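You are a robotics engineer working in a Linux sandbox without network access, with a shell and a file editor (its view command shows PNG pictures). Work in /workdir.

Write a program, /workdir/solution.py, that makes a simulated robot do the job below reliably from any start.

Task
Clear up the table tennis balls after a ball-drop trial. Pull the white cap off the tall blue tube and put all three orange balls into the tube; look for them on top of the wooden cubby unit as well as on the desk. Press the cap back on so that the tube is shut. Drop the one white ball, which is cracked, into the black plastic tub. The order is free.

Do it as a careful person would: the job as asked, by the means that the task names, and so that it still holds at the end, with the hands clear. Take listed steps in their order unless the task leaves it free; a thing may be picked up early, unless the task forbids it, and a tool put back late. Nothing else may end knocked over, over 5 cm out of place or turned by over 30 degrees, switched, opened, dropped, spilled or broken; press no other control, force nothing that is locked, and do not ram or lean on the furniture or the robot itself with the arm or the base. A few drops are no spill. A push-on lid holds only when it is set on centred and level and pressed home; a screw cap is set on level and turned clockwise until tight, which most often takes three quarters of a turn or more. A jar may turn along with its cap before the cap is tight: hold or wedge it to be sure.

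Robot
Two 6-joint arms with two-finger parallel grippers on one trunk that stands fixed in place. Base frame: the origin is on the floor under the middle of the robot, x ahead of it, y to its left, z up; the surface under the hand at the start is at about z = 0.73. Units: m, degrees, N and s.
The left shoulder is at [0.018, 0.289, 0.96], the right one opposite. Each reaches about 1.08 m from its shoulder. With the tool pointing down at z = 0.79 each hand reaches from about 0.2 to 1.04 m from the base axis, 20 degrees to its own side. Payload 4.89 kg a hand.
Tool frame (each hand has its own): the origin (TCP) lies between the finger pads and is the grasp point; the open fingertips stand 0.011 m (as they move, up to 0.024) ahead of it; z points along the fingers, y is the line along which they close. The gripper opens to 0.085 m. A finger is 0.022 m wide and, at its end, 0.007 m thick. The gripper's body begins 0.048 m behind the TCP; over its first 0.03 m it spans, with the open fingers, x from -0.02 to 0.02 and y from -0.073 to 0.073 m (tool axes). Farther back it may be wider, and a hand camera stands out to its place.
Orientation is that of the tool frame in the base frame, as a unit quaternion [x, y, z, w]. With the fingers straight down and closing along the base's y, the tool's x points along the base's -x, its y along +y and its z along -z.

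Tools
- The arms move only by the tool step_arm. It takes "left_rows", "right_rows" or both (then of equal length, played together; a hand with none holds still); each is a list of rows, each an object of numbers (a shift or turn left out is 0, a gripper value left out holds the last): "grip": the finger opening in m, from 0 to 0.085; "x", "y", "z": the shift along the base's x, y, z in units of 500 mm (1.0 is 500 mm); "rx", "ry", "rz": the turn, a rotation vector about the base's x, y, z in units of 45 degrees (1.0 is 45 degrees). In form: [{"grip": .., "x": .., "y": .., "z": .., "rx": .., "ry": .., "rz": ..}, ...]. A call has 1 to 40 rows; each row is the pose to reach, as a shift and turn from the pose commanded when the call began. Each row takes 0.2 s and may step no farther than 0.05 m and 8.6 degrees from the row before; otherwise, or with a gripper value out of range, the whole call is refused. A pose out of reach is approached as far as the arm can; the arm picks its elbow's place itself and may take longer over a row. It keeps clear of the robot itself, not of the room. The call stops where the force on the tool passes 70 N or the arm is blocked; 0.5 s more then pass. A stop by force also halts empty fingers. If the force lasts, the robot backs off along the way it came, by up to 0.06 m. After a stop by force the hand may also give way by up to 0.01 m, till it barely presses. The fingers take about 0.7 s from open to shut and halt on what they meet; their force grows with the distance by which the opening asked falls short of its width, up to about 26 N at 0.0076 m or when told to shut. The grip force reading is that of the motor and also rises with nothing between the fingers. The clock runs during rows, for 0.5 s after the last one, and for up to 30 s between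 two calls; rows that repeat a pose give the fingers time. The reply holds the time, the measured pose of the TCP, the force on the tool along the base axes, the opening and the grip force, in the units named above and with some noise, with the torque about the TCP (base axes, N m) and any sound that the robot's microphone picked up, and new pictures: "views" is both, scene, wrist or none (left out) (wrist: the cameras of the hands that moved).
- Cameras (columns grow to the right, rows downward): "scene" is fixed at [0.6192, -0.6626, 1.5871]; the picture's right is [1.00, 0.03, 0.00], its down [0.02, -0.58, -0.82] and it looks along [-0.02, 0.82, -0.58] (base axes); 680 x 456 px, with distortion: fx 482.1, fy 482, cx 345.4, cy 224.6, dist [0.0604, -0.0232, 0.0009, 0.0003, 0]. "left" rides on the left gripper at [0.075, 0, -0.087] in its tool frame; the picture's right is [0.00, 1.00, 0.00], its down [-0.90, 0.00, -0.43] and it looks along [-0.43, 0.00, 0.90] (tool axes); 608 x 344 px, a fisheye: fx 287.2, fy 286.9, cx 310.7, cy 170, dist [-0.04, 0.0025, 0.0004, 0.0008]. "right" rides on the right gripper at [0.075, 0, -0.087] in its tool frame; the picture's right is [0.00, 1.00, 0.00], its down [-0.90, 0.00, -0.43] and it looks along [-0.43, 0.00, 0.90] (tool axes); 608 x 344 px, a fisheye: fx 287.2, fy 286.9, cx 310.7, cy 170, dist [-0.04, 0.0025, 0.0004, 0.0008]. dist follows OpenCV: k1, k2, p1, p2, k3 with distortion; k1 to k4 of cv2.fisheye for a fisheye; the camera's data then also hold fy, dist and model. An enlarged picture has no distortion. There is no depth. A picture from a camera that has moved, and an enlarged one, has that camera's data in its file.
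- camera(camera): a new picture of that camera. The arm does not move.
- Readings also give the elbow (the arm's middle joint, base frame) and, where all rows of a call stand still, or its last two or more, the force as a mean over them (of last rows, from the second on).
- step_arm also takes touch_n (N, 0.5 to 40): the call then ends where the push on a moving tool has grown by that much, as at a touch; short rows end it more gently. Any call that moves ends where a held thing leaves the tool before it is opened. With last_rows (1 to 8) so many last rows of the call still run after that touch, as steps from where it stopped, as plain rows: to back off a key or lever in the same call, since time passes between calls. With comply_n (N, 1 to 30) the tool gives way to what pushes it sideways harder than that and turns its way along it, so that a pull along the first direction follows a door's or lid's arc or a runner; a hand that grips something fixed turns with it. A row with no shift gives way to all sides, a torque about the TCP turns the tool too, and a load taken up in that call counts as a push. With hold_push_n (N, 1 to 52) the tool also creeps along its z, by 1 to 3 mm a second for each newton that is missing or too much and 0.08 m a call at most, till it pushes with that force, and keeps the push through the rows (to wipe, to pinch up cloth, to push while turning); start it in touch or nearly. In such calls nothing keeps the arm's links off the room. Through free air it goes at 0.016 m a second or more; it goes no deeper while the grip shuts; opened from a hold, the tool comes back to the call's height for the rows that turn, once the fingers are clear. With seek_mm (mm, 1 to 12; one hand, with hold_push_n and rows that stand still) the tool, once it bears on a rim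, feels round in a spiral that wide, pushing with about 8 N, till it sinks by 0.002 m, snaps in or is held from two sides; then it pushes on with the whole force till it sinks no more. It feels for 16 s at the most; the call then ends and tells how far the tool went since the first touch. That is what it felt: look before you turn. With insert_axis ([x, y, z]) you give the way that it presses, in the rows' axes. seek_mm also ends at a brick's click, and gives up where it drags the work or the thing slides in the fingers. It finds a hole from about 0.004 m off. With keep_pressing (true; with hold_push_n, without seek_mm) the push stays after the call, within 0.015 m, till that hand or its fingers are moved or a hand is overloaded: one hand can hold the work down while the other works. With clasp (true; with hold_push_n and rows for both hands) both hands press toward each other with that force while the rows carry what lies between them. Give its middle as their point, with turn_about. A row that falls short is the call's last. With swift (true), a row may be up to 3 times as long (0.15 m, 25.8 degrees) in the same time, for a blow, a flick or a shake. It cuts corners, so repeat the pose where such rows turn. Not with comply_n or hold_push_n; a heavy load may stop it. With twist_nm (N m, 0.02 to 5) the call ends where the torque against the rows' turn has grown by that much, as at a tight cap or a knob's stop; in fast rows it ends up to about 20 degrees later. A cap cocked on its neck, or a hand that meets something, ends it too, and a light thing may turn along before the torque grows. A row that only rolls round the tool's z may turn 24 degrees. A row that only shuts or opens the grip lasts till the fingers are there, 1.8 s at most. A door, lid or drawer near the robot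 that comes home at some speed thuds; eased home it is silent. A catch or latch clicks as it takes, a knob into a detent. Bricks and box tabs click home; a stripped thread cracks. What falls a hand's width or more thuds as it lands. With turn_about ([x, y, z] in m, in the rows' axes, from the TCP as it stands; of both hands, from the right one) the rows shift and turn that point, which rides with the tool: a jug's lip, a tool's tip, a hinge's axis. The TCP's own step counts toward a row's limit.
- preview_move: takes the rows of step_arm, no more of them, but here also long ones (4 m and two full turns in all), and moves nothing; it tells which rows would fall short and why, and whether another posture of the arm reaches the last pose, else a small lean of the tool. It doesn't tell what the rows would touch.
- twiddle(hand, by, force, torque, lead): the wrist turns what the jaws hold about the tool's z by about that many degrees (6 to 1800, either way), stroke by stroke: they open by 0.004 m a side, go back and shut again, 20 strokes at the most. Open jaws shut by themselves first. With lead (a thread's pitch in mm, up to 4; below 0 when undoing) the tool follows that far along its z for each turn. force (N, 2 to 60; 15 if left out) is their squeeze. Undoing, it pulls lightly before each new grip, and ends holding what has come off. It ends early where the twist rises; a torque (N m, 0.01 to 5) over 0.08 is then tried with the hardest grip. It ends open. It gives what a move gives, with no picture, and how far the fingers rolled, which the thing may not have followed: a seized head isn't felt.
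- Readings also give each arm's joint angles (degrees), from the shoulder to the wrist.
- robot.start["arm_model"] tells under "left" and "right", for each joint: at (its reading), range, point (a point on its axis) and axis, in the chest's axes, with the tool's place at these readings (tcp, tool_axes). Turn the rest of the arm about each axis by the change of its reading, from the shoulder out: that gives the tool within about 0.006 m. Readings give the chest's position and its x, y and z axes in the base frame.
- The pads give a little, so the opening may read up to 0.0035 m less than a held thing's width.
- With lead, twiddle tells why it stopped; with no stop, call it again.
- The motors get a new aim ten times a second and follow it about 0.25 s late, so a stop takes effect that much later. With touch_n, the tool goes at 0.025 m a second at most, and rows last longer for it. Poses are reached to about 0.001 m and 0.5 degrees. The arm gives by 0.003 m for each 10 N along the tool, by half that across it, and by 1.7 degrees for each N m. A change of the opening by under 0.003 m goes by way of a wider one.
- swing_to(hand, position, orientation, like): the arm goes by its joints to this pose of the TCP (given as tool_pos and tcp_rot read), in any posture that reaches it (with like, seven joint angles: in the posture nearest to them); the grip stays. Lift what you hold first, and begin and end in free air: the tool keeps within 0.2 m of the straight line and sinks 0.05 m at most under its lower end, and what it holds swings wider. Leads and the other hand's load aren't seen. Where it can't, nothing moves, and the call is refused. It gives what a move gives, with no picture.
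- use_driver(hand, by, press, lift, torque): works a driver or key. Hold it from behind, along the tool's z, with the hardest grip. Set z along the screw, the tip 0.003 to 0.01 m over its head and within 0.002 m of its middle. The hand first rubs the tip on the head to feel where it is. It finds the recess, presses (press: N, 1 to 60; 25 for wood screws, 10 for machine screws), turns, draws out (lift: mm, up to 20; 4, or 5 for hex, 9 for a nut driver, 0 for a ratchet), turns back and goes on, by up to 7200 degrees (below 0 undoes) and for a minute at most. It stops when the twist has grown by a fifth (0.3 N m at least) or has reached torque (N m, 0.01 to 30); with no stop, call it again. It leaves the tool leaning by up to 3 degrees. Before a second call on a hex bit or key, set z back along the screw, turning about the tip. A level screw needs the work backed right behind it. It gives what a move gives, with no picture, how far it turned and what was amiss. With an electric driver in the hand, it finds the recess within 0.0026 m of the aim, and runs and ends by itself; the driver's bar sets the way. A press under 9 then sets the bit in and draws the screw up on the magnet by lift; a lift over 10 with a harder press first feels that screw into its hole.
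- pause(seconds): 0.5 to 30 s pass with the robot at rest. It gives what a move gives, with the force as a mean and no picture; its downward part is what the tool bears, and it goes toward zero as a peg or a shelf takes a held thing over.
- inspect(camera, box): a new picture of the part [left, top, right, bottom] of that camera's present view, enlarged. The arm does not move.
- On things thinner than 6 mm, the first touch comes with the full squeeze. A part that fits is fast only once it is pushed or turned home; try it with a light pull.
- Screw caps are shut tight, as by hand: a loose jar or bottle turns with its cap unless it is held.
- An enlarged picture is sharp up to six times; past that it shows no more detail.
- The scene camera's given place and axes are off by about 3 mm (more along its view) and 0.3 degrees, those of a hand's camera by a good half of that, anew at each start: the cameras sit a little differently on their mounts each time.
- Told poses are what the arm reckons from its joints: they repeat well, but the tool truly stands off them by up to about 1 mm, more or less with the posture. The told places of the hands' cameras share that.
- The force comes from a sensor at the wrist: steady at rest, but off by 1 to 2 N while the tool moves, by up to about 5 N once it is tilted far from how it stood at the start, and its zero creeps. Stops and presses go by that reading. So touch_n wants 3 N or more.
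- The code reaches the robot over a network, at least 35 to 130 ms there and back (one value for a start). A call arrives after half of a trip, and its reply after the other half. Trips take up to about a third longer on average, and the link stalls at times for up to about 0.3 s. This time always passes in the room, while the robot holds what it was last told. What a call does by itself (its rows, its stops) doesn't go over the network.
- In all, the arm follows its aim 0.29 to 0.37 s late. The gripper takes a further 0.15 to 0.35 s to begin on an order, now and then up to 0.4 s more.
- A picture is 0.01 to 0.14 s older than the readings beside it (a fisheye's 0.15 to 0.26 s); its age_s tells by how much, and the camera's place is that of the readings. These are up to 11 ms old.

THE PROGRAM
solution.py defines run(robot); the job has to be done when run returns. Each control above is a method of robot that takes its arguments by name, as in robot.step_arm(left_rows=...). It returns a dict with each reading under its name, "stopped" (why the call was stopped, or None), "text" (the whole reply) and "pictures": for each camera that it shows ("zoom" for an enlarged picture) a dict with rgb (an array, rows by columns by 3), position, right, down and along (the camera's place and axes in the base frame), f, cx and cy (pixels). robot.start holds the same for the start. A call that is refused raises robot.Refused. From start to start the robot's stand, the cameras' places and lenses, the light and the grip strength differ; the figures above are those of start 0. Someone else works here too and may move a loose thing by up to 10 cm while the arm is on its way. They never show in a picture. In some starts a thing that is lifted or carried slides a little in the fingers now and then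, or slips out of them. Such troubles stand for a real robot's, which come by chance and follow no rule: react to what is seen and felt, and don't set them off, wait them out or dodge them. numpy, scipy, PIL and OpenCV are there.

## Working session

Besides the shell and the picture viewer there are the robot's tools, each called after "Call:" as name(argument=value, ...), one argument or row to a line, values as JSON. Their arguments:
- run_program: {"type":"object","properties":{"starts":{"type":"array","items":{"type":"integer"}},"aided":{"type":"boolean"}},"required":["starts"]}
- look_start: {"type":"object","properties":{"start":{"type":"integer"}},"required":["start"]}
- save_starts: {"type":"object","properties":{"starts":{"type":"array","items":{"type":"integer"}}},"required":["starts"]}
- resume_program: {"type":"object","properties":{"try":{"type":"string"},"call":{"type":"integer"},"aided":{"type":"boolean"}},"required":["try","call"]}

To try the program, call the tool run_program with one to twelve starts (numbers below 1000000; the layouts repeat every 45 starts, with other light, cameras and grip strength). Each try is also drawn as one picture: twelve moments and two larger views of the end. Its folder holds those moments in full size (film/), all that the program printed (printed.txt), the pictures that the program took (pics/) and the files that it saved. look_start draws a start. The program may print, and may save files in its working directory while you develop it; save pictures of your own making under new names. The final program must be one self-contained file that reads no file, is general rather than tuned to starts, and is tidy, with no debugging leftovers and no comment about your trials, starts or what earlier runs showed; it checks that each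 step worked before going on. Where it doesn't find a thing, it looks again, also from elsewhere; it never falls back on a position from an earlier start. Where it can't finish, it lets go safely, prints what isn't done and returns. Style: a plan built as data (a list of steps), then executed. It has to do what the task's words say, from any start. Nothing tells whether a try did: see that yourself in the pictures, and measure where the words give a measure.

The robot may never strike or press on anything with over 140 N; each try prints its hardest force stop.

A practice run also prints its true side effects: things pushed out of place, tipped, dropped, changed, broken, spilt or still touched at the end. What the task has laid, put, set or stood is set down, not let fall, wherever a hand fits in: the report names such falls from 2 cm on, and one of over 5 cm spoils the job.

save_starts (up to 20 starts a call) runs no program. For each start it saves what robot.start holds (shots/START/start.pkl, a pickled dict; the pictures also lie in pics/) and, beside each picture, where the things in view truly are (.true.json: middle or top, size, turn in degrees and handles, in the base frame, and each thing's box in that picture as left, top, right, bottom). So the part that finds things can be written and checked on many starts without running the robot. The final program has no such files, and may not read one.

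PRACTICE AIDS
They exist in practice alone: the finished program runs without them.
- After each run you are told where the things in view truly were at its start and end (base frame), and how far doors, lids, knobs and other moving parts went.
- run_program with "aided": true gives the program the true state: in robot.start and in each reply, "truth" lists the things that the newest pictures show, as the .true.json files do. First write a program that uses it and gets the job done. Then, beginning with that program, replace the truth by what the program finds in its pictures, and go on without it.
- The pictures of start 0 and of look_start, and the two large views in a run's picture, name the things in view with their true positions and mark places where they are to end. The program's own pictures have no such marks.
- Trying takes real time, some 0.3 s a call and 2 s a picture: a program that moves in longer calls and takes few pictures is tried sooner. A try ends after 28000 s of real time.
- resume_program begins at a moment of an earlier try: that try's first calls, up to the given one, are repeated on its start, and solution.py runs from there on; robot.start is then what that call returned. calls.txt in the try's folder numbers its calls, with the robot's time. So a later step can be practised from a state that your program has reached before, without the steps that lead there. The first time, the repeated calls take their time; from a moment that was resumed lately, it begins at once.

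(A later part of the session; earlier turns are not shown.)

```bash
cd /workdir; cat src/a_head.py src/b1_view.py src/b2_things.py
```

```text
"""Clear up the table tennis balls.

The left hand drops the cracked white ball into the tub. The right hand then holds
the tube from the side while the left pulls the cap off, stands it on the desk,
fetches the three orange balls and presses the cap back on. Every place is measured
in the pictures, and measured again from close by just before it is used.
"""
from copy import copy
from dataclasses import dataclass
from functools import partial
from itertools import product
from typing import Callable

import cv2
import numpy as np
from scipy import ndimage
from scipy.spatial.transform import Rotation


@dataclass
class Box:
    """An open box with round corners, measured inside its rim."""
    width: float
    length: float
    height: float
    corner: float

    def inset(self, points, rim):
        """How far inside its rim (x, y, z, turn) points lie; below zero outside it."""
        local = Rotation.from_euler("z", -rim[3]).apply(points - rim[:3])[..., :2]
        beyond = np.abs(local) - np.array([self.width, self.length]) / 2 + self.corner
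        return self.corner - np.linalg.norm(np.maximum(beyond, 0), axis=-1) - np.minimum(beyond.max(-1), 0)


# Sizes of the things, in metres.
DESK_Z = 0.73
BALL_R = 0.020
TUBE_R, TUBE_H = 0.0245, 0.135
CAP_R, CAP_H = 0.028, 0.022
CAP_SEAT = 0.127                    # lower edge of the shut cap over the tube's foot
TRAY = Box(width=0.144, length=0.194, height=0.032, corner=0.02)
TUB = Box(width=0.128, length=0.196, height=0.136, corner=0.03)

OPEN = 0.085            # the fingers' full opening
TUBE_SQUEEZE = 0.040    # the opening asked for to hold the tube
TUBE_GRASP = 0.085      # how far over its foot it is held

# Heights at which the left hand passes over the tube, and over the tub and the cubby unit.
LOW, HIGH = DESK_Z + 0.20, DESK_Z + 0.40

# Poses (position, heading, tilt) from which the left hand looks for things.
VIEWPOINTS = [((0.55, 0.10, 1.15), 0, 5), ((0.68, 0.12, 1.30), 0, 25), ((0.50, 0.35, 1.20), -25, 15),
              ((0.42, 0.12, 1.15), 0, 0), ((0.62, -0.10, 1.20), -10, 10)]

CAMERA_MOUNT = (0.075, 0.0, -0.087)  # a hand's camera in its tool frame, nominally
BLUR_LOSS = 0.33                     # pixels by which blur shrinks a ball's radius
UP = np.array([0.0, 0.0, 1.0])


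class Trouble(Exception):
    """A step cannot be finished."""


def unit(v):
    return v / np.linalg.norm(v, axis=-1, keepdims=True)


def gap(a, b):
    """Level distance between two points."""
    return float(np.hypot(a[0] - b[0], a[1] - b[1]))


def level(degrees):
    """Level unit vector with this heading."""
    return np.array([np.cos(np.radians(degrees)), np.sin(np.radians(degrees)), 0.0])


def at_height(point, z):
    return np.array([point[0], point[1], z])


def on_desk(point):
    return point[2] < DESK_Z + 0.05
# ---------------------------------------------------------------------------
# Pictures, and fitting outlines to them
# ---------------------------------------------------------------------------

def finger_reach(opening):
    """How far the fingertips stand ahead of the TCP at this opening."""
    return float(np.interp(opening, [0.0, 0.02, 0.04, 0.06, 0.085],
                           [0.024, 0.0238, 0.0225, 0.019, 0.011]))


def box_corners(xs, ys, zs):
    return np.array([(x, y, z) for x in xs for y in ys for z in zs], float)


class View:
    """A picture with its camera.

    For a hand's camera, `hand` is the tool's (position, rotation, opening) and `mount` the
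    camera's place in the tool frame.
    """

    def __init__(self, picture, hand=None, mount=CAMERA_MOUNT):
        self.rgb = picture["rgb"].astype(np.float32)
        self.origin = np.array(picture["position"], float)
        self.axes = np.array([picture["right"], picture["down"], picture["along"]], float)
        self.focal = np.array([picture["f"], picture.get("fy", picture["f"])])
        self.middle = np.array([picture["cx"], picture["cy"]]) - 0.5
        self.dist = np.array(picture.get("dist", np.zeros(5)), float)
        self.fisheye = picture.get("model") == "fisheye"
        self.hand = hand
        self.clear = np.zeros(self.rgb.shape[:2], np.uint8)     # pixels that show the room
        self.clear[2:-2, 2:-2] = 1
        if self.fisheye:
            rows, columns = np.indices(self.clear.shape)
            self.clear[np.hypot(columns - self.middle[0], rows - self.middle[1])
                       > 1.02 * self.focal[0]] = 0
        if hand is not None:
            self.origin = hand[0] + hand[1].apply(mount)
            self.hide_fingers(*hand)
        self._maps, self.balls = {}, None

    def hide_fingers(self, pos, rot, opening):
        half, tip = opening / 2, finger_reach(opening)
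        for side in (-1, 1):
            pad = box_corners((-0.012, 0.012), side * (half + np.array([0, 0.009])), (tip - 0.04, tip))
            back = box_corners((-0.009, 0.009), side * (half + np.array([0, 0.017])),
                               (tip - 0.04, tip - 0.004))
            links = np.vstack([
                box_corners((-0.015, 0.015), side * (half + np.array([-0.002, 0.031])), (tip - 0.036,)),
                box_corners((-0.02, 0.02), side * np.array([0.014, 0.052 + half / 2]), (-0.06,))])
            for part in (pad, back, links):
                hull = cv2.convexHull(self.project(pos + rot.apply(part)).round().astype(np.int32))
                cv2.fillConvexPoly(self.clear, hull, 0)
        self.clear[-14:] = 0

    def project(self, points):
        """Pixels of points; those behind the camera land far outside the picture."""
        x, y, z = np.moveaxis((np.asarray(points) - self.origin) @ self.axes.T, -1, 0)
        k = self.dist
        if self.fisheye:
            off = np.maximum(np.hypot(x, y), 1e-9)
            angle = np.arctan2(off, z)
            a2 = np.minimum(angle, 1.5) ** 2
            scale = angle * (1 + a2 * (k[0] + a2 * (k[1] + a2 * (k[2] + a2 * k[3])))) / off
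            u, v = x * scale, y * scale
        else:
            x, y = x / np.maximum(z, 1e-3), y / np.maximum(z, 1e-3)
            r2 = np.minimum(x * x + y * y, 1.2)
            scale = 1 + r2 * (k[0] + r2 * (k[1] + r2 * k[4]))
            u = x * scale + 2 * k[2] * x * y + k[3] * (r2 + 2 * x * x)
            v = y * scale + 2 * k[3] * x * y + k[2] * (r2 + 2 * y * y)
        return np.stack([u, v], -1) * self.focal + self.middle

    def rays(self, pixels):
        """Unit directions of pixels, in the base frame."""
        matrix = np.array([[self.focal[0], 0, self.middle[0]], [0, self.focal[1], self.middle[1]],
                           [0, 0, 1]])
        undistort = cv2.fisheye.undistortPoints if self.fisheye else cv2.undistortPoints
        flat = undistort(np.array(pixels, float).reshape(-1, 1, 2), matrix, self.dist)[:, 0]
        return unit(np.c_[flat, np.ones(len(flat))]) @ self.axes

    @staticmethod
    def sample(image, pixels):
        """Interpolated values of an image at any array of pixels."""
        flat = np.clip(pixels, -9, 9999).reshape(-1, 2).astype(np.float32)
        grid = np.zeros((-(-len(flat) // 1024), 1024, 2), np.float32)
        grid.reshape(-1, 2)[:len(flat)] = flat
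        values = cv2.remap(image, grid, None, cv2.INTER_LINEAR)
        return values.reshape(-1, *image.shape[2:])[:len(flat)].reshape(
            pixels.shape[:-1] + image.shape[2:])

    def shows(self, pixels):
        return self.sample(self.clear, pixels) > 0

    def map(self, name):
        """A feature of each pixel; the one-channel ones are high on the thing they name."""
        if name not in self._maps:
            soft = cv2.GaussianBlur(self.rgb, (0, 0), 0.8)
            r, g, b = cv2.split(soft)
            light = (r + g + b) / 3
            self._maps.update({
                "colour": soft / 255,
                "tone": np.log(soft + 20),
                "light": np.log(light + 20),
                "dark": -np.log(light + 20),
                "dim": -light / 255,
                "orange": (r - 0.75 * g - 0.25 * b) / 255,
                "blue": (b - r) / (r + b + 30),
            })
        return self._maps[name]

    def slopes(self, name, blur):
        """Gradient of a one-channel feature, per pixel."""
        if (name, blur) not in self._maps:
            soft = cv2.GaussianBlur(self.map(name), (0, 0), blur)
            self._maps[name, blur] = np.dstack(np.gradient(soft)[::-1])
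        return self._maps[name, blur]

    def trace(self, outline):
        """Pixels and outward normals along an outline of short pieces (..., piece, end, xyz).

        A piece runs so that the thing lies on its right in the picture.
        """
        ends = self.project(outline)
        step = ends[..., 1, :] - ends[..., 0, :]
        step /= np.maximum(np.linalg.norm(step, axis=-1, keepdims=True), 1e-9)
        return ends.mean(-2), np.stack([step[..., 1], -step[..., 0]], -1)

    def match(self, outline, name, blur, floor, signed=False):
        """How well edges run along each outline (up to 1); `floor` is the faintest that counts."""
        pixels, normals = self.trace(outline)
        slope = self.sample(self.slopes(name, blur), pixels)
        across, total = -(slope * normals).sum(-1), (slope * slope).sum(-1)
        if signed:
            votes = across * np.abs(across) / (total + floor ** 2)
        else:
            votes = (2 * across ** 2 - total) / (total + floor ** 2)
        shown = self.shows(pixels)
        return (votes * shown).sum(-1) / np.maximum(shown.sum(-1), 0.6 * shown.shape[-1])

    def edges(self, outline, name, reach, floor):
        """The clearest edge within `reach` pixels of each piece: its pixel, normal and worth."""
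        pixels, normals = self.trace(outline)
        offsets = np.arange(-reach - 1, reach + 1.01, 0.5)
        lines = pixels[:, None] + offsets[:, None] * normals[:, None]
        profile = self.sample(self.map(name), lines)
        drop = profile[:, :-2] - profile[:, 2:]
        drop = np.linalg.norm(drop, axis=-1) / np.sqrt(3) if drop.ndim == 3 else drop
        shown = self.shows(lines)
        drop = drop * shown[:, 1:-1]
        peaks = (drop[:, 1:-1] > drop[:, :-2]) & (drop[:, 1:-1] >= drop[:, 2:])
        nearness = 1 - 0.5 * (offsets[2:-2] / reach) ** 2
        best = np.argmax(np.sqrt(np.maximum(drop[:, 1:-1], 0)) * peaks * nearness, axis=1) + 1
        row = np.arange(len(best))
        before, top, after = (drop[row, best + i] for i in (-1, 0, 1))
        shift = np.clip(0.5 * (before - after) / np.minimum(before - 2 * top + after, -1e-9), -1, 1)
        found = pixels + (offsets[best + 1] + 0.5 * shift)[:, None] * normals
        visible = self.shows(pixels)
        worth = np.clip(top / floor - 0.5, 0, 1) * peaks[row, best - 1] * visible
        return found, normals, worth, visible


def fit(views, outline, guess, passes, free=None, slack=0.02):
    """Fit `outline(pose, eye)` to the edges in some views.

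    Each pass is (feature, reach in pixels, faintest edge); `free` lists the parts of the pose
    that may change, and `slack` how far they may before that costs as much as a pixel.
    Returns the pose and the share of the visible outline that lies on an edge.
    """
    start, pose = np.array(guess, float), np.array(guess, float)
    free = list(range(len(pose))) if free is None else list(free)
    slack = np.broadcast_to(slack, pose.shape)[free]
    for name, reach, floor in passes:
        anchor = pose.copy()
        found = [view.edges(outline(pose, view.origin), name, reach, floor) for view in views]
        worth = np.concatenate([edge[2] for edge in found])

        def misses(trial):
            return np.concatenate([
                ((view.project(outline(trial, view.origin)).mean(-2) - edge[0]) * edge[1]).sum(-1)
                for view, edge in zip(views, found)])

        miss = misses(anchor)
        jacobian = np.stack([(misses(anchor + 1e-4 * np.eye(len(pose))[i]) - miss) / 1e-4
                             for i in free], axis=1)
        step = np.zeros(len(free))
        for scale in np.geomspace(reach, max(0.7, reach / 5), 8):
            weight = worth / (1 + ((miss + jacobian @ step) / scale) ** 2) ** 2
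            step = np.linalg.solve((jacobian.T * weight) @ jacobian + np.diag(slack ** -2.0),
                                   -(jacobian.T * weight) @ miss - (anchor - start)[free] / slack ** 2)
        pose[free] += step
    visible = np.concatenate([edge[3] for edge in found])
    on_edge = worth * (np.abs(miss + jacobian @ step) < 1.3)
    return pose, float(on_edge.sum() / max(visible.sum(), 0.5 * len(visible)))


def pieces(points):
    """A chain of points (..., point, xyz) as an outline."""
    return np.stack([points[..., :-1, :], points[..., 1:, :]], -2)


def arc(centre, radius, first, last, count):
    """Level arc; from a larger angle to a smaller one it outlines a disc seen from above."""
    angles = np.linspace(first, last, count + 1, axis=-1)
    ring = np.stack([np.cos(angles), np.sin(angles), 0 * angles], -1)
    return pieces(centre[..., None, :] + radius * ring / np.cos((last - first) / count / 2).mean())


def ball_outline(centre, eye, count=40):
    sight = centre - eye
    distance = np.linalg.norm(sight, axis=-1, keepdims=True)
    sight = sight / distance
    a = unit(np.cross(sight, [0.03, 1.0, 0.0]))
    b = np.cross(sight, a)
    angles = np.linspace(0, 2 * np.pi, count + 1)[:, None]
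    radius = BALL_R * np.sqrt(np.maximum(1 - (BALL_R / distance) ** 2, 0.01)) / np.cos(np.pi / count)
    middle = centre - sight * BALL_R ** 2 / distance
    return pieces(middle[..., None, :] + radius[..., None]
                  * (np.cos(angles) * a[..., None, :] + np.sin(angles) * b[..., None, :]))


def facing(centre, radius, eye):
    """Angle toward the eye round an upright cylinder, and from there to its flanks."""
    toward = eye[:2] - centre[..., :2]
    return (np.arctan2(toward[..., 1], toward[..., 0]),
            np.arccos(np.minimum(radius / np.maximum(np.linalg.norm(toward, axis=-1), 1e-6), 0.99)))


def flanks(foot, radius, heights, eye, count):
    """The two sides of an upright cylinder between two heights over its foot."""
    toward, spread = facing(foot, radius, eye)
    sides = []
    for angle, (low, high) in ((toward - spread, heights), (toward + spread, heights[::-1])):
        base = foot + radius * np.stack([np.cos(angle), np.sin(angle), 0 * angle], -1)
        sides.append(pieces(base[..., None, :] + np.linspace(low, high, count + 1)[:, None] * UP))
    return np.concatenate(sides, -3)


def near_arc(centre, radius, eye, count):
    """The side of a level circle that faces an eye above it."""
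    toward, spread = facing(centre, radius, eye)
    return arc(centre, radius, toward + 0.9 * spread, toward - 0.9 * spread, count)


def disc_outline(centre, radius, count):
    turn = np.zeros(centre.shape[:-1])
    return arc(centre, radius, turn + 2 * np.pi, turn, count)


def cap_outline(top, eye):
    """A cap seen from above: its face and the near side of its lower edge."""
    return np.concatenate([disc_outline(top, CAP_R, 48),
                           near_arc(top - CAP_H * UP, CAP_R, eye, 14)], -3)


def rim_outline(pose, box, count=12):
    """The straight sides of a box's rim; a pose is (x, y, z, turn in radians)."""
    x, y, corner = box.width / 2, box.length / 2, box.corner
    sides = [((-x, corner - y), (-x, y - corner)), ((corner - x, y), (x - corner, y)),
             ((x, y - corner), (x, corner - y)), ((x - corner, -y), (corner - x, -y))]
    flat = np.concatenate([pieces(np.linspace(a, b, count + 1)) for a, b in sides])
    cos, sin = (f(pose[..., 3])[..., None, None] for f in (np.cos, np.sin))
    return pose[..., None, None, :3] + np.stack(
        [flat[..., 0] * cos - flat[..., 1] * sin, flat[..., 0] * sin + flat[..., 1] * cos,
         0 * flat[..., 0] * cos], -1)


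def level_grid(xs, ys, z, step):
    x, y = np.meshgrid(np.arange(xs[0], xs[1], step), np.arange(ys[0], ys[1], step), indexing="ij")
    return np.stack([x, y, np.full_like(x, z)], -1)


def grid_around(point, radius, step):
    return level_grid((point[0] - radius, point[0] + radius),
                      (point[1] - radius, point[1] + radius), point[2], step)


def best_places(grid, score, least, count, apart=7):
    """The places of the highest separate peaks of a score."""
    peaks = np.argwhere((score == ndimage.maximum_filter(score, apart)) & (score > least))
    return [grid[tuple(i)] for i in sorted(peaks, key=lambda i: -score[tuple(i)])[:count]]


# ---------------------------------------------------------------------------
# Finding the things
# ---------------------------------------------------------------------------

@dataclass
class Ball:
    colour: str
    centre: np.ndarray
    spread: np.ndarray      # covariance of the centre
    quality: float

    def apart(self, other):
        """Distance to another sighting, in standard deviations."""
        offset = self.centre - other.centre
        return float(np.sqrt(offset @ np.linalg.solve(self.spread + other.spread, offset)))


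def camera_mount(view):
    """Where a hand's camera really sits in the tool frame, from its open fingertips, or None."""
    pos, rot, opening = view.hand
    edges = [((0.0105, 0.007, 0.002), (0.0105, 0.007, 0.007), 4),
             ((0.010, 0.0055, 0.0095), (0.010, 0.0015, 0.0095), 5),
             ((0.006, 0.0, 0.011), (-0.006, 0.0, 0.011), 7),
             ((-0.011, 0.0, 0.004), (-0.011, 0.0, -0.018), 8)]
    tips = np.concatenate([
        pieces(((np.linspace(a, b, count + 1) + [0, opening / 2, 0]) * [1, side, 1])[::-side])
        for side in (-1, 1) for a, b, count in edges])
    bare = copy(view)
    bare.clear = np.ones_like(view.clear)
    shift, on_edge = fit([bare], lambda shift, _: pos + (tips - shift) @ rot.as_matrix().T, np.zeros(3),
                         [("dark", 9, 0.03), ("dark", 5, 0.03), ("dim", 2.5, 0.015), ("dim", 2, 0.015)],
                         slack=0.004)
    return rot.inv().apply(view.origin - pos) + shift if on_edge > 0.7 else None


def within_reach(point):
    return (0.2 < point[0] < 1.2 and abs(point[1]) < 0.7
            and DESK_Z < point[2] < DESK_Z + 0.45)


def round_spots(view):
    """The clearest round outlines of any size and contrast, as (pixel, radius)."""
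    image = np.dstack([view.map("tone"), 8 * view.map("orange")])
    clear, spots = view.clear.astype(np.float32), []
    y, x = np.mgrid[-15:16, -15:16]
    radii = 5.3 * 2 ** (np.arange(8) / 6)
    for scale in (1, 2, 4, 8):
        down, right = np.gradient(image, axis=(0, 1))
        weight = clear / ((right ** 2 + down ** 2).sum(-1) + 0.02 ** 2)
        grain = [(right ** 2 - down ** 2).sum(-1) * weight, (2 * right * down).sum(-1) * weight]
        scores = []
        for radius in radii:
            ring = np.exp(-((np.hypot(x, y) - radius) / 0.9) ** 2)
            ring /= ring.sum()
            along = sum(cv2.filter2D(part, -1, ring * wave(2 * np.arctan2(y, x)))
                        for part, wave in zip(grain, (np.cos, np.sin)))
            scores.append(along / np.maximum(cv2.filter2D(clear, -1, ring), 0.6))
        scores = np.array(scores)
        peaks = (scores == ndimage.maximum_filter(scores, (3, 5, 5))) & (scores > 0.4)
        spots += [(scores[k, row, column], np.array([column, row]) * scale, radii[k] * scale)
                  for k, row, column in np.argwhere(peaks)]
        image, clear = cv2.pyrDown(image), cv2.pyrDown(clear)
    return [spot[1:] for spot in sorted(spots, key=lambda spot: -spot[0])[:100]]


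def colour_at(view, centre):
    """'orange', 'white' or None for what the view shows where a ball would be."""
    rim = view.trace(ball_outline(centre, view.origin))[0]
    middle = view.project(centre)
    inside = np.vstack([middle + (rim - middle) * share for share in (0.25, 0.5, 0.75)])
    shown = view.shows(inside)
    if shown.mean() < 0.5:
        return None
    red, green, blue = np.median(view.sample(view.map("colour"), inside)[shown], axis=0) + 1e-3
    if red > 0.15 and 0.3 < green / red < 0.85 and blue / red < 0.55:
        return "orange"
    if red > 0.18 and 0.72 < green / red < 1.15 and 0.55 < blue / red < 1.2:
        return "white"
    return None


def roundness(view, colour, centres):
    """How clearly the view shows a ball's outline at each of some places."""
    outlines = ball_outline(centres, view.origin, 28)
    if colour == "orange":
        return view.match(outlines, "orange", 0.7, 0.005, signed=True)
    return view.match(outlines, "light", 0.7, 0.004)


def measure_ball(view, colour, guess, reach=2.5, slack=0.05):
    """Fit a ball near a guess to one view; its apparent size gives the distance."""
    name, floor = ("orange", 0.01) if colour == "orange" else ("colour", 0.006)
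    centre, on_edge = fit([view], ball_outline, guess,
                          [(name, reach, floor), (name, 2.0, floor), (name, 1.5, floor)], slack=slack)
    quality = float(roundness(view, colour, centre) * (1 + on_edge) / 2)
    ray, size = unit(centre - view.origin), view.focal[0] * BALL_R
    distance = size / (size / np.linalg.norm(centre - view.origin) + BLUR_LOSS)
    across, along = 0.002 + 0.005 * distance, 0.01 * distance + 0.3 * distance ** 2 / size
    spread = across ** 2 * np.eye(3) + along ** 2 * np.outer(ray, ray)
    return Ball(colour, view.origin + distance * ray, spread, quality)


def balls_in(view, colour):
    """What may be balls of a colour in one view, the clearest first."""
    if view.balls is None:
        balls = []
        for pixel, radius in round_spots(view):
            rays = view.rays(pixel + radius * np.array([[0, 0], [1, 0], [-1, 0], [0, 1], [0, -1]]))
            width = max(np.linalg.norm(rays[1:] - rays[0], axis=1).mean(), 1e-3)
            guess = view.origin + rays[0] * BALL_R / width
            seen = colour_at(view, guess)
            if seen:
                ball = measure_ball(view, seen, guess, max(2.5, 0.12 * radius))
                if ball.quality > 0.5 and colour_at(view, ball.centre) == seen:
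                    balls.append(ball)
        balls.sort(key=lambda ball: -ball.quality)
        view.balls = [ball for i, ball in enumerate(balls) if all(ball.apart(b) > 2 for b in balls[:i])]
    return [ball for ball in view.balls if ball.colour == colour]


def fuse(balls):
    weights = [np.linalg.inv(ball.spread) for ball in balls]
    spread = np.linalg.inv(sum(weights))
    return Ball(balls[0].colour, spread @ sum(w @ b.centre for w, b in zip(weights, balls)), spread,
                sum(ball.quality ** 2 for ball in balls))


def find_balls(views, colour):
    """Balls of a colour on which at least two views agree, the surest first."""
    sightings = [balls_in(view, colour) for view in views]
    groups = []
    for own in sightings:
        for seed in own:
            group = [seed]
            for others in sightings:
                if others is not own and others:
                    nearest = min(others, key=fuse(group).apart)
                    group += [nearest] * (fuse(group).apart(nearest) < 3.3)
            if len(group) > 1 and within_reach(fuse(group).centre):
                groups.append(group)
    balls, taken = [], set()
    for group in sorted(groups, key=lambda group: -fuse(group).quality):
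        if not taken & set(map(id, group)):
            taken |= set(map(id, group))
            balls.append(fuse(group))
    return balls


def balls_near(view, colour, place, span, least):
    """Balls at the height of a place and within `span` of it, the likeliest first."""
    grid = grid_around(place, span, 1.3 * np.linalg.norm(place - view.origin) / view.focal[0])
    balls = [measure_ball(view, colour, guess, slack=(0.01, 0.01, 0.004))
             for guess in best_places(grid, roundness(view, colour, grid), 0.3, 12, apart=11)
             if colour_at(view, guess) == colour]
    return sorted((ball for ball in balls if ball.quality > least),
                  key=lambda ball: gap(ball.centre, place) - ball.quality)


def count_in_tube(view, foot):
    """How many balls a view straight down the tube shows, from the size of the top one."""
    lining = view.trace(disc_outline(foot + (TUBE_H - 0.01) * UP, 0.7 * TUBE_R, 24))[0]
    if np.median(view.sample(view.map("blue"), lining)) > 0:
        return 0
    scores = []
    for below in range(3):
        centre, on_edge = fit([view], ball_outline, foot + (0.004 + BALL_R * (1 + 2 * below)) * UP,
                              [("dark", 4, 0.03), ("dark", 2, 0.03)], free=(0, 1), slack=0.002)
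        scores.append(on_edge + view.match(ball_outline(centre, view.origin), "dark", 0.5, 0.02, signed=True))
    return 1 + int(np.argmax(scores))
```

```bash
cd /workdir; cat src/b3_things.py src/c_arm.py
```

```text
def tube_outline(foot, eye, count=14):
    """The tube's foot and its flanks, whose sheen makes it look a little slimmer than it is."""
    return np.concatenate([flanks(foot, TUBE_R - 0.001, (0.01, 0.09), eye, count),
                           near_arc(foot, TUBE_R, eye, count)], -3)


def find_tube(views, near=None):
    """The foot of the blue tube, anywhere on the desk or near a place, or None."""
    grid = (level_grid((0.2, 1.0), (-0.6, 0.6), DESK_Z, 0.006) if near is None
            else grid_around(at_height(near, DESK_Z), 0.14, 0.004))
    score = 0
    for view in views:
        front = grid + TUBE_R * unit((view.origin - grid) * [1, 1, 0])
        front = view.project(front[..., None, :] + np.linspace(0.03, 0.09, 5)[:, None] * UP)
        usual = np.median(view.map("blue")[view.clear > 0])
        blue = (view.sample(view.map("blue"), front) > usual + 0.09).mean(-1)
        outlines = tube_outline(grid, view.origin, 5)
        score = score + blue * view.match(outlines, "dark", 1.5, 0.04, signed=True)
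    for guess in best_places(grid, score, 0.35 * min(len(views), 3), 3):
        foot, on_edge = fit(views, tube_outline, guess,
                            [("dark", 6, 0.04), ("dim", 3, 0.02), ("dim", 2, 0.02)], free=(0, 1))
        if on_edge > 0.5:
            return foot
    return None


def blue_height(view, foot):
    """How far over its foot the tube shows blue in a close view from the side."""
    toward, heights = unit(at_height(view.origin - foot, 0)), np.arange(0.105, 0.165, 0.0005)
    lines = (foot + TUBE_R * toward + heights[:, None, None] * UP
             + np.outer((-0.004, 0, 0.004), np.cross(UP, toward)))
    blue = view.sample(view.map("blue"), view.project(lines)).mean(1)
    return heights[np.argmax(np.r_[blue[:-1] < np.median(blue[:30]) - 0.1, True])]


def find_rim(views, box, guess, span, step, rise=0.0):
    """A dark box's rim near a place, as ((x, y, z, turn), share on an edge).

    It is sought within `span` sideways and `rise` up and down.
    """
    offsets = np.arange(-span, span + 1e-6, step)
    poses = np.stack(np.meshgrid(guess[0] + offsets, guess[1] + offsets,
                                 guess[2] + np.arange(-rise, rise + 1e-6, 1.5 * step),
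                                 np.radians(np.arange(-90, 90, 10))), -1).reshape(-1, 4)
    outlines = rim_outline(poses, box, 5)
    blurs = [0.5 * step * view.focal[0] / np.linalg.norm(guess[:3] - view.origin) for view in views]
    score = sum(view.match(outlines, "dark", blur, 0.1 / blur, signed=True)
                for view, blur in zip(views, blurs))
    fits = [fit(views, lambda pose, _: rim_outline(pose, box), pose,
                [("dark", 2.5 * max(blurs), 0.04), ("dark", 4, 0.04), ("dim", 2.5, 0.015)],
                free=(0, 1, 2, 3) if rise else (0, 1, 3), slack=(0.02, 0.02, 0.02, 0.3))
            for pose in poses[np.argsort(-score)[:4]]]
    return max(fits, key=lambda found: found[1])


def find_tub(views):
    """The rim of the black tub, from the space that looks black in all views, or None."""
    step = 0.015
    grid = np.stack([level_grid((0.25, 1.15), (-0.65, 0.65), z, step)
                     for z in np.arange(DESK_Z + step, DESK_Z + 0.45, step)], 2)
    black = seen = 0
    for view in views:
        pixels, light = view.project(grid), view.map("light")
        shown = view.shows(pixels)
        dark = view.sample(light, pixels) < np.percentile(light[view.clear > 0], 75) - 0.9
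        black, seen = black + (dark & shown), seen + shown
    score = ndimage.uniform_filter((black / np.maximum(seen, 3)) ** 3, (8, 8, 7), mode="constant")
    rims = [find_rim(views, TUB, middle + TUB.height / 2 * UP, 0.048, 0.012, 0.054)
            for middle in best_places(grid, score, 0.2, 2, apart=15)]
    rim, on_edge = max(rims, key=lambda found: found[1], default=(None, 0))
    return rim if on_edge > 0.35 else None


def measure_cap_from_side(view, expected):
    """The middle of the cap's lower edge and its lean about the line of sight, or None."""
    ahead = unit(at_height(expected - view.origin, 0))
    frame = np.array([ahead, np.cross(UP, ahead), UP])
    upright = (np.concatenate([flanks(expected, CAP_R, (0.002, CAP_H - 0.002), view.origin, 10),
                               near_arc(expected, CAP_R, view.origin, 24)]) - expected) @ frame.T

    def outline(pose, _=None):
        x, y, z = np.moveaxis(upright, -1, 0)
        cos, sin = (f(pose[..., 3])[..., None, None] for f in (np.cos, np.sin))
        leaning = np.stack([x + 0 * cos, y * cos - z * sin, y * sin + z * cos], -1)
        return expected + (leaning + pose[..., None, None, :3]) @ frame

    offsets = np.arange(-0.012, 0.0121, 0.0008)
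    poses = np.stack(np.meshgrid(0, offsets, offsets, np.radians(np.arange(-24, 25, 3))), -1).reshape(-1, 4)
    sides, lower = np.split(outline(poses), [20], axis=1)
    score = view.match(sides, "light", 1.5, 0.008) + view.match(lower, "light", 1.5, 0.03, signed=True)
    pose, on_edge = max((fit([view], outline, guess, [("colour", 3, 0.01), ("colour", 2, 0.01)],
                             slack=(0.0005, 0.01, 0.01, 0.3)) for guess in poses[np.argsort(-score)[:5]]),
                        key=lambda found: found[1])
    return (expected + pose[:3] @ frame, pose[3] * ahead) if on_edge > 0.6 else None


def find_cap(view, near, span):
    """The middle of the face of the cap where it stands near a place, or None."""
    step = 1.5 * np.linalg.norm(near - view.origin) / view.focal[0]
    grid = grid_around(near, span, step)
    score = view.match(cap_outline(grid, view.origin), "light", 0.8, 0.006)
    best, best_score = None, 1.15
    for guess in best_places(grid, score, 0.3, 4):
        top, on_edge = fit([view], cap_outline, guess, [("tone", 3, 0.012), ("tone", 2, 0.012)],
                           free=(0, 1))
        score = on_edge + view.match(cap_outline(top, view.origin), "light", 0.5, 0.006)
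        if score > best_score:
            best, best_score = top, score
    return best


def clutter(view, places, desk):
    """The share of the desk round each place that does not look like the bare desk at `desk`."""
    disc = grid_around(np.zeros(3), 0.075, 0.003).reshape(-1, 3)
    disc = disc[np.linalg.norm(disc, axis=1) < 0.075]
    tone = view.map("tone")
    pixels = view.project(desk + 2 * disc)
    usual = np.median(view.sample(tone, pixels)[view.shows(pixels)], axis=0)
    pixels = view.project(places[:, None] + disc)
    change = view.sample(tone, pixels) - usual
    sharp = np.linalg.norm(view.sample(view.slopes("light", 0.5), pixels), axis=-1) > 0.07
    odd = sharp | (np.ptp(change, axis=-1) > 0.25) | (change.mean(-1) < -0.8) | ~view.shows(pixels)
    return odd.mean(-1)
# ---------------------------------------------------------------------------
# Arms
# ---------------------------------------------------------------------------

def attitude(heading, tilt=0.0, camera_over=False):
    """The tool leaning from straight down toward a heading, its fingers closing level."""
    return (Rotation.from_euler("ZY", [heading, -tilt], degrees=True)
            * Rotation.from_quat([0, 1, 0, 0])
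            * Rotation.from_euler("z", 180 * camera_over, degrees=True))


class Arm:
    """One arm: its readings, its kinematics and its moves."""

    JOINTS = [0, 1, 3, 4, 5, 6]
    UPRIGHT = (20, 30, 0, 80, 110, 90, 0)       # posture for working from above
    SIDEWAYS = (0, 30, 0, 140, 80, -50, 0)      # posture with the hand level, camera on top

    def __init__(self, robot, hand, readings):
        self.robot, self.hand, self.readings = robot, hand, readings
        self.model = robot.start["arm_model"][hand]
        self.chest = np.array(robot.start["chest position"])
        self.limits = np.array(self.model["range"], float)
        self.base = self.chest + self.model["point"][0]
        self.mounts = []        # estimates of the camera's place in the tool frame
        self.asked = OPEN       # the opening last asked for
        self.heard = ""

    @property
    def pos(self):
        return np.array(self.readings[self.hand + "_tool_pos"])

    @property
    def rot(self):
        return Rotation.from_quat(self.readings[self.hand + "_tcp_rot"])

    @property
    def joints(self):
        return np.array(self.readings[self.hand + "_joint angles"], float)

    @property
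    def opening(self):
        return self.readings[self.hand + "_opening"]

    @property
    def gripping(self):
        """Whether something keeps the fingers from closing as far as they were asked to."""
        return self.opening > self.asked + 0.004

    def bearing(self, point):
        """Heading of a point as seen from this arm's base."""
        return float(np.degrees(np.arctan2(point[1] - self.base[1], point[0] - self.base[0])))

    def forward(self, joints):
        """Tool position and rotation matrix, and each joint's point and axis."""
        turn, shift, points, axes = np.eye(3), self.chest, [], []
        for i in self.JOINTS:
            point, axis = np.array(self.model["point"][i]), unit(np.array(self.model["axis"][i]))
            points.append(turn @ point + shift)
            axes.append(turn @ axis)
            own = cv2.Rodrigues(axis * np.radians(joints[i] - self.model["at"][i]))[0]
            shift, turn = shift + turn @ (point - own @ point), turn @ own
        return (turn @ self.model["tcp"] + shift, turn @ np.array(self.model["tool_axes"]).T,
                np.array(points), np.array(axes))

    def solve(self, pos, rot, posture=UPRIGHT, margin=8.0):
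        """Joint angles near a posture that reach a pose with room to spare, or None."""
        joints, goal = np.array(posture, float), rot.as_matrix()
        spin = goal.T @ self.forward(joints)[1]
        joints[6] += np.degrees(np.arctan2(spin[1, 0], spin[0, 0])) * -np.sign(
            np.dot(self.model["axis"][6], self.model["tool_axes"][2]))
        for _ in range(40):
            now, turn, points, axes = self.forward(joints)
            error = np.r_[pos - now, 0.3 * Rotation.from_matrix(goal @ turn.T).as_rotvec()]
            if np.linalg.norm(error) < 3e-4:
                joints[6] = (joints[6] + 180) % 360 - 180
                room = np.minimum(joints - self.limits[:, 0], self.limits[:, 1] - joints)
                return joints if room[self.JOINTS].min() >= margin else None
            jacobian = np.hstack([np.cross(axes, now - points), 0.3 * axes]).T
            step = np.degrees(np.linalg.solve(jacobian.T @ jacobian + 1e-4 * np.eye(6),
                                              jacobian.T @ error))
            joints[self.JOINTS] += step * min(1.0, 20 / np.abs(step).max())
        return None

    def reaches(self, pos, rot):
        """Whether the arm reaches a pose from above with its elbow still bent."""
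        joints = self.solve(pos, rot)
        return joints is not None and joints[3] > 25

    def call(self, control, **arguments):
        reply = getattr(self.robot, control)(**arguments)
        self.readings.update(reply)
        self.heard += " ".join(line for line in reply["text"].splitlines() if "heard" in line)
        return reply

    def view(self, picture):
        """A picture of this hand's camera as a view, refining the camera's place if it can."""
        hand = (self.pos, self.rot, self.opening)
        if self.opening > OPEN - 0.002 and len(self.mounts) < 7:
            mount = camera_mount(View(picture, hand))
            self.mounts += [] if mount is None else [mount]
        return View(picture, hand, np.median(self.mounts or [CAMERA_MOUNT], axis=0))

    def look(self):
        self.call("pause", seconds=0.5)
        return self.view(self.call("camera", camera=self.hand)["pictures"][self.hand])

    def play(self, rows, **options):
        return self.call("step_arm", **{self.hand + "_rows": rows}, **options)

    def _leg(self, start, end, stride):
        """Poses along a straight leg; a large turn goes the way that the joints allow."""
        (p0, r0), (p1, r1) = start, end
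        turn = (r1 * r0.inv()).as_rotvec()
        stops = [r0, r1]
        if np.linalg.norm(turn) > np.radians(20):
            q0, q1 = self.solve(p0, r0, margin=-5), self.solve(p1, r1, margin=0)
            if q0 is not None and q1 is not None and self.joints[5] > 0:
                stops[1:1] = [Rotation.from_matrix(self.forward(q0 + (q1 - q0) * s)[1])
                              for s in (0.25, 0.5, 0.75)]
        turns = [(b * a.inv()).as_rotvec() for a, b in zip(stops, stops[1:])]
        widest = np.degrees(max(np.linalg.norm(t) for t in turns)) * len(turns)
        count = max(1, int(np.ceil(max(np.linalg.norm(p1 - p0) / stride, widest / 8))))
        poses = []
        for share in np.arange(1, count + 1) / count:
            i = min(int(share * len(turns)), len(turns) - 1)
            poses.append((p0 + (p1 - p0) * share,
                          Rotation.from_rotvec(turns[i] * (share * len(turns) - i)) * stops[i]))
        return poses

    def follow(self, waypoints, stride=0.04, **options):
        """Go through (position, rotation) waypoints. Returns why it stopped, or None."""
        poses, last = [], (self.pos, self.rot)
        for pos, rot in waypoints:
            end = (np.array(pos, float), last[1] if rot is None else rot)
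            poses += self._leg(last, end, stride)
            last = end
        origin = (self.pos, self.rot)
        while poses:
            rows = []
            for pos, rot in poses[:40]:
                turn = (rot * origin[1].inv()).as_rotvec(degrees=True)
                if np.linalg.norm(turn) > 170:
                    break
                values = np.r_[(pos - origin[0]) / 0.5, turn / 45]
                rows.append(dict(zip(("x", "y", "z", "rx", "ry", "rz"), map(float, values))))
            stopped = self.play(rows, **options)["stopped"]
            if stopped:
                return stopped
            origin, poses = poses[len(rows) - 1], poses[len(rows):]
        return None

    def go(self, pos, rot=None, via=(), stride=0.04):
        """Go through free air, and make sure of having arrived."""
        for waypoints in ([*via, (pos, rot)], [(pos, rot)]):
            stopped = self.follow(waypoints, stride)
            if stopped:
                raise Trouble(f"the {self.hand} hand {stopped}")
            if np.linalg.norm(self.pos - pos) < 0.003:
                return
        raise Trouble(f"the {self.hand} hand cannot reach its place")

    def feel(self, pos, stride=0.005):
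        """Creep toward a place till something is touched. Returns the distance left."""
        self.follow([(pos, None)], stride, touch_n=4)
        return float(np.linalg.norm(self.pos - pos))

    def grip(self, opening):
        if opening != self.asked:
            self.asked = opening
            self.play([{"grip": opening}])

    def swing(self, pos, rot, posture):
        """Go to a pose by the joints, changing to another posture."""
        joints = self.solve(pos, rot, posture, margin=2)
        self.call("swing_to", hand=self.hand, position=pos.tolist(), orientation=rot.as_quat().tolist(),
                  like=list(map(float, posture if joints is None else joints)))
        if np.linalg.norm(self.pos - pos) > 0.01:
            raise Trouble(f"the {self.hand} hand did not swing into place")


def hand_points(opening):
    """Points on the outside of a hand, in its tool frame."""
    half, tip, sides = opening / 2, finger_reach(opening), np.array([-1, 1])
    return np.vstack([
        box_corners((-0.011, 0, 0.011), sides * (half + 0.007), (tip,)),
        box_corners((-0.007, 0.007), sides * (half + 0.014), (tip - 0.005,)),
        box_corners((-0.015, 0.015), sides * (half + 0.031), (tip - 0.036,)),
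        box_corners((-0.02, 0.02), (-0.073, 0, 0.073), (-0.048,)),
        box_corners((-0.04, 0, 0.04), (-0.04, 0, 0.04), (-0.08,)),
        box_corners((0.06, 0.1), (-0.025, 0.025), (-0.065,))])


def room_for(points, posts, tray=None):
    """The least gap from points round a grasp to upright posts (top, radius) and a tray's wall."""
    gaps = [[1.0]] + [np.hypot(*(points[points[:, 2] < top[2]] - top)[:, :2].T) - radius
                      for top, radius in posts]
    if tray is not None:
        inside = TRAY.inset(points, tray)[points[:, 2] < tray[2]]
        gaps.append(inside if inside.sum() > 0 else -inside - 0.005)
    return float(np.concatenate(gaps).min())
```

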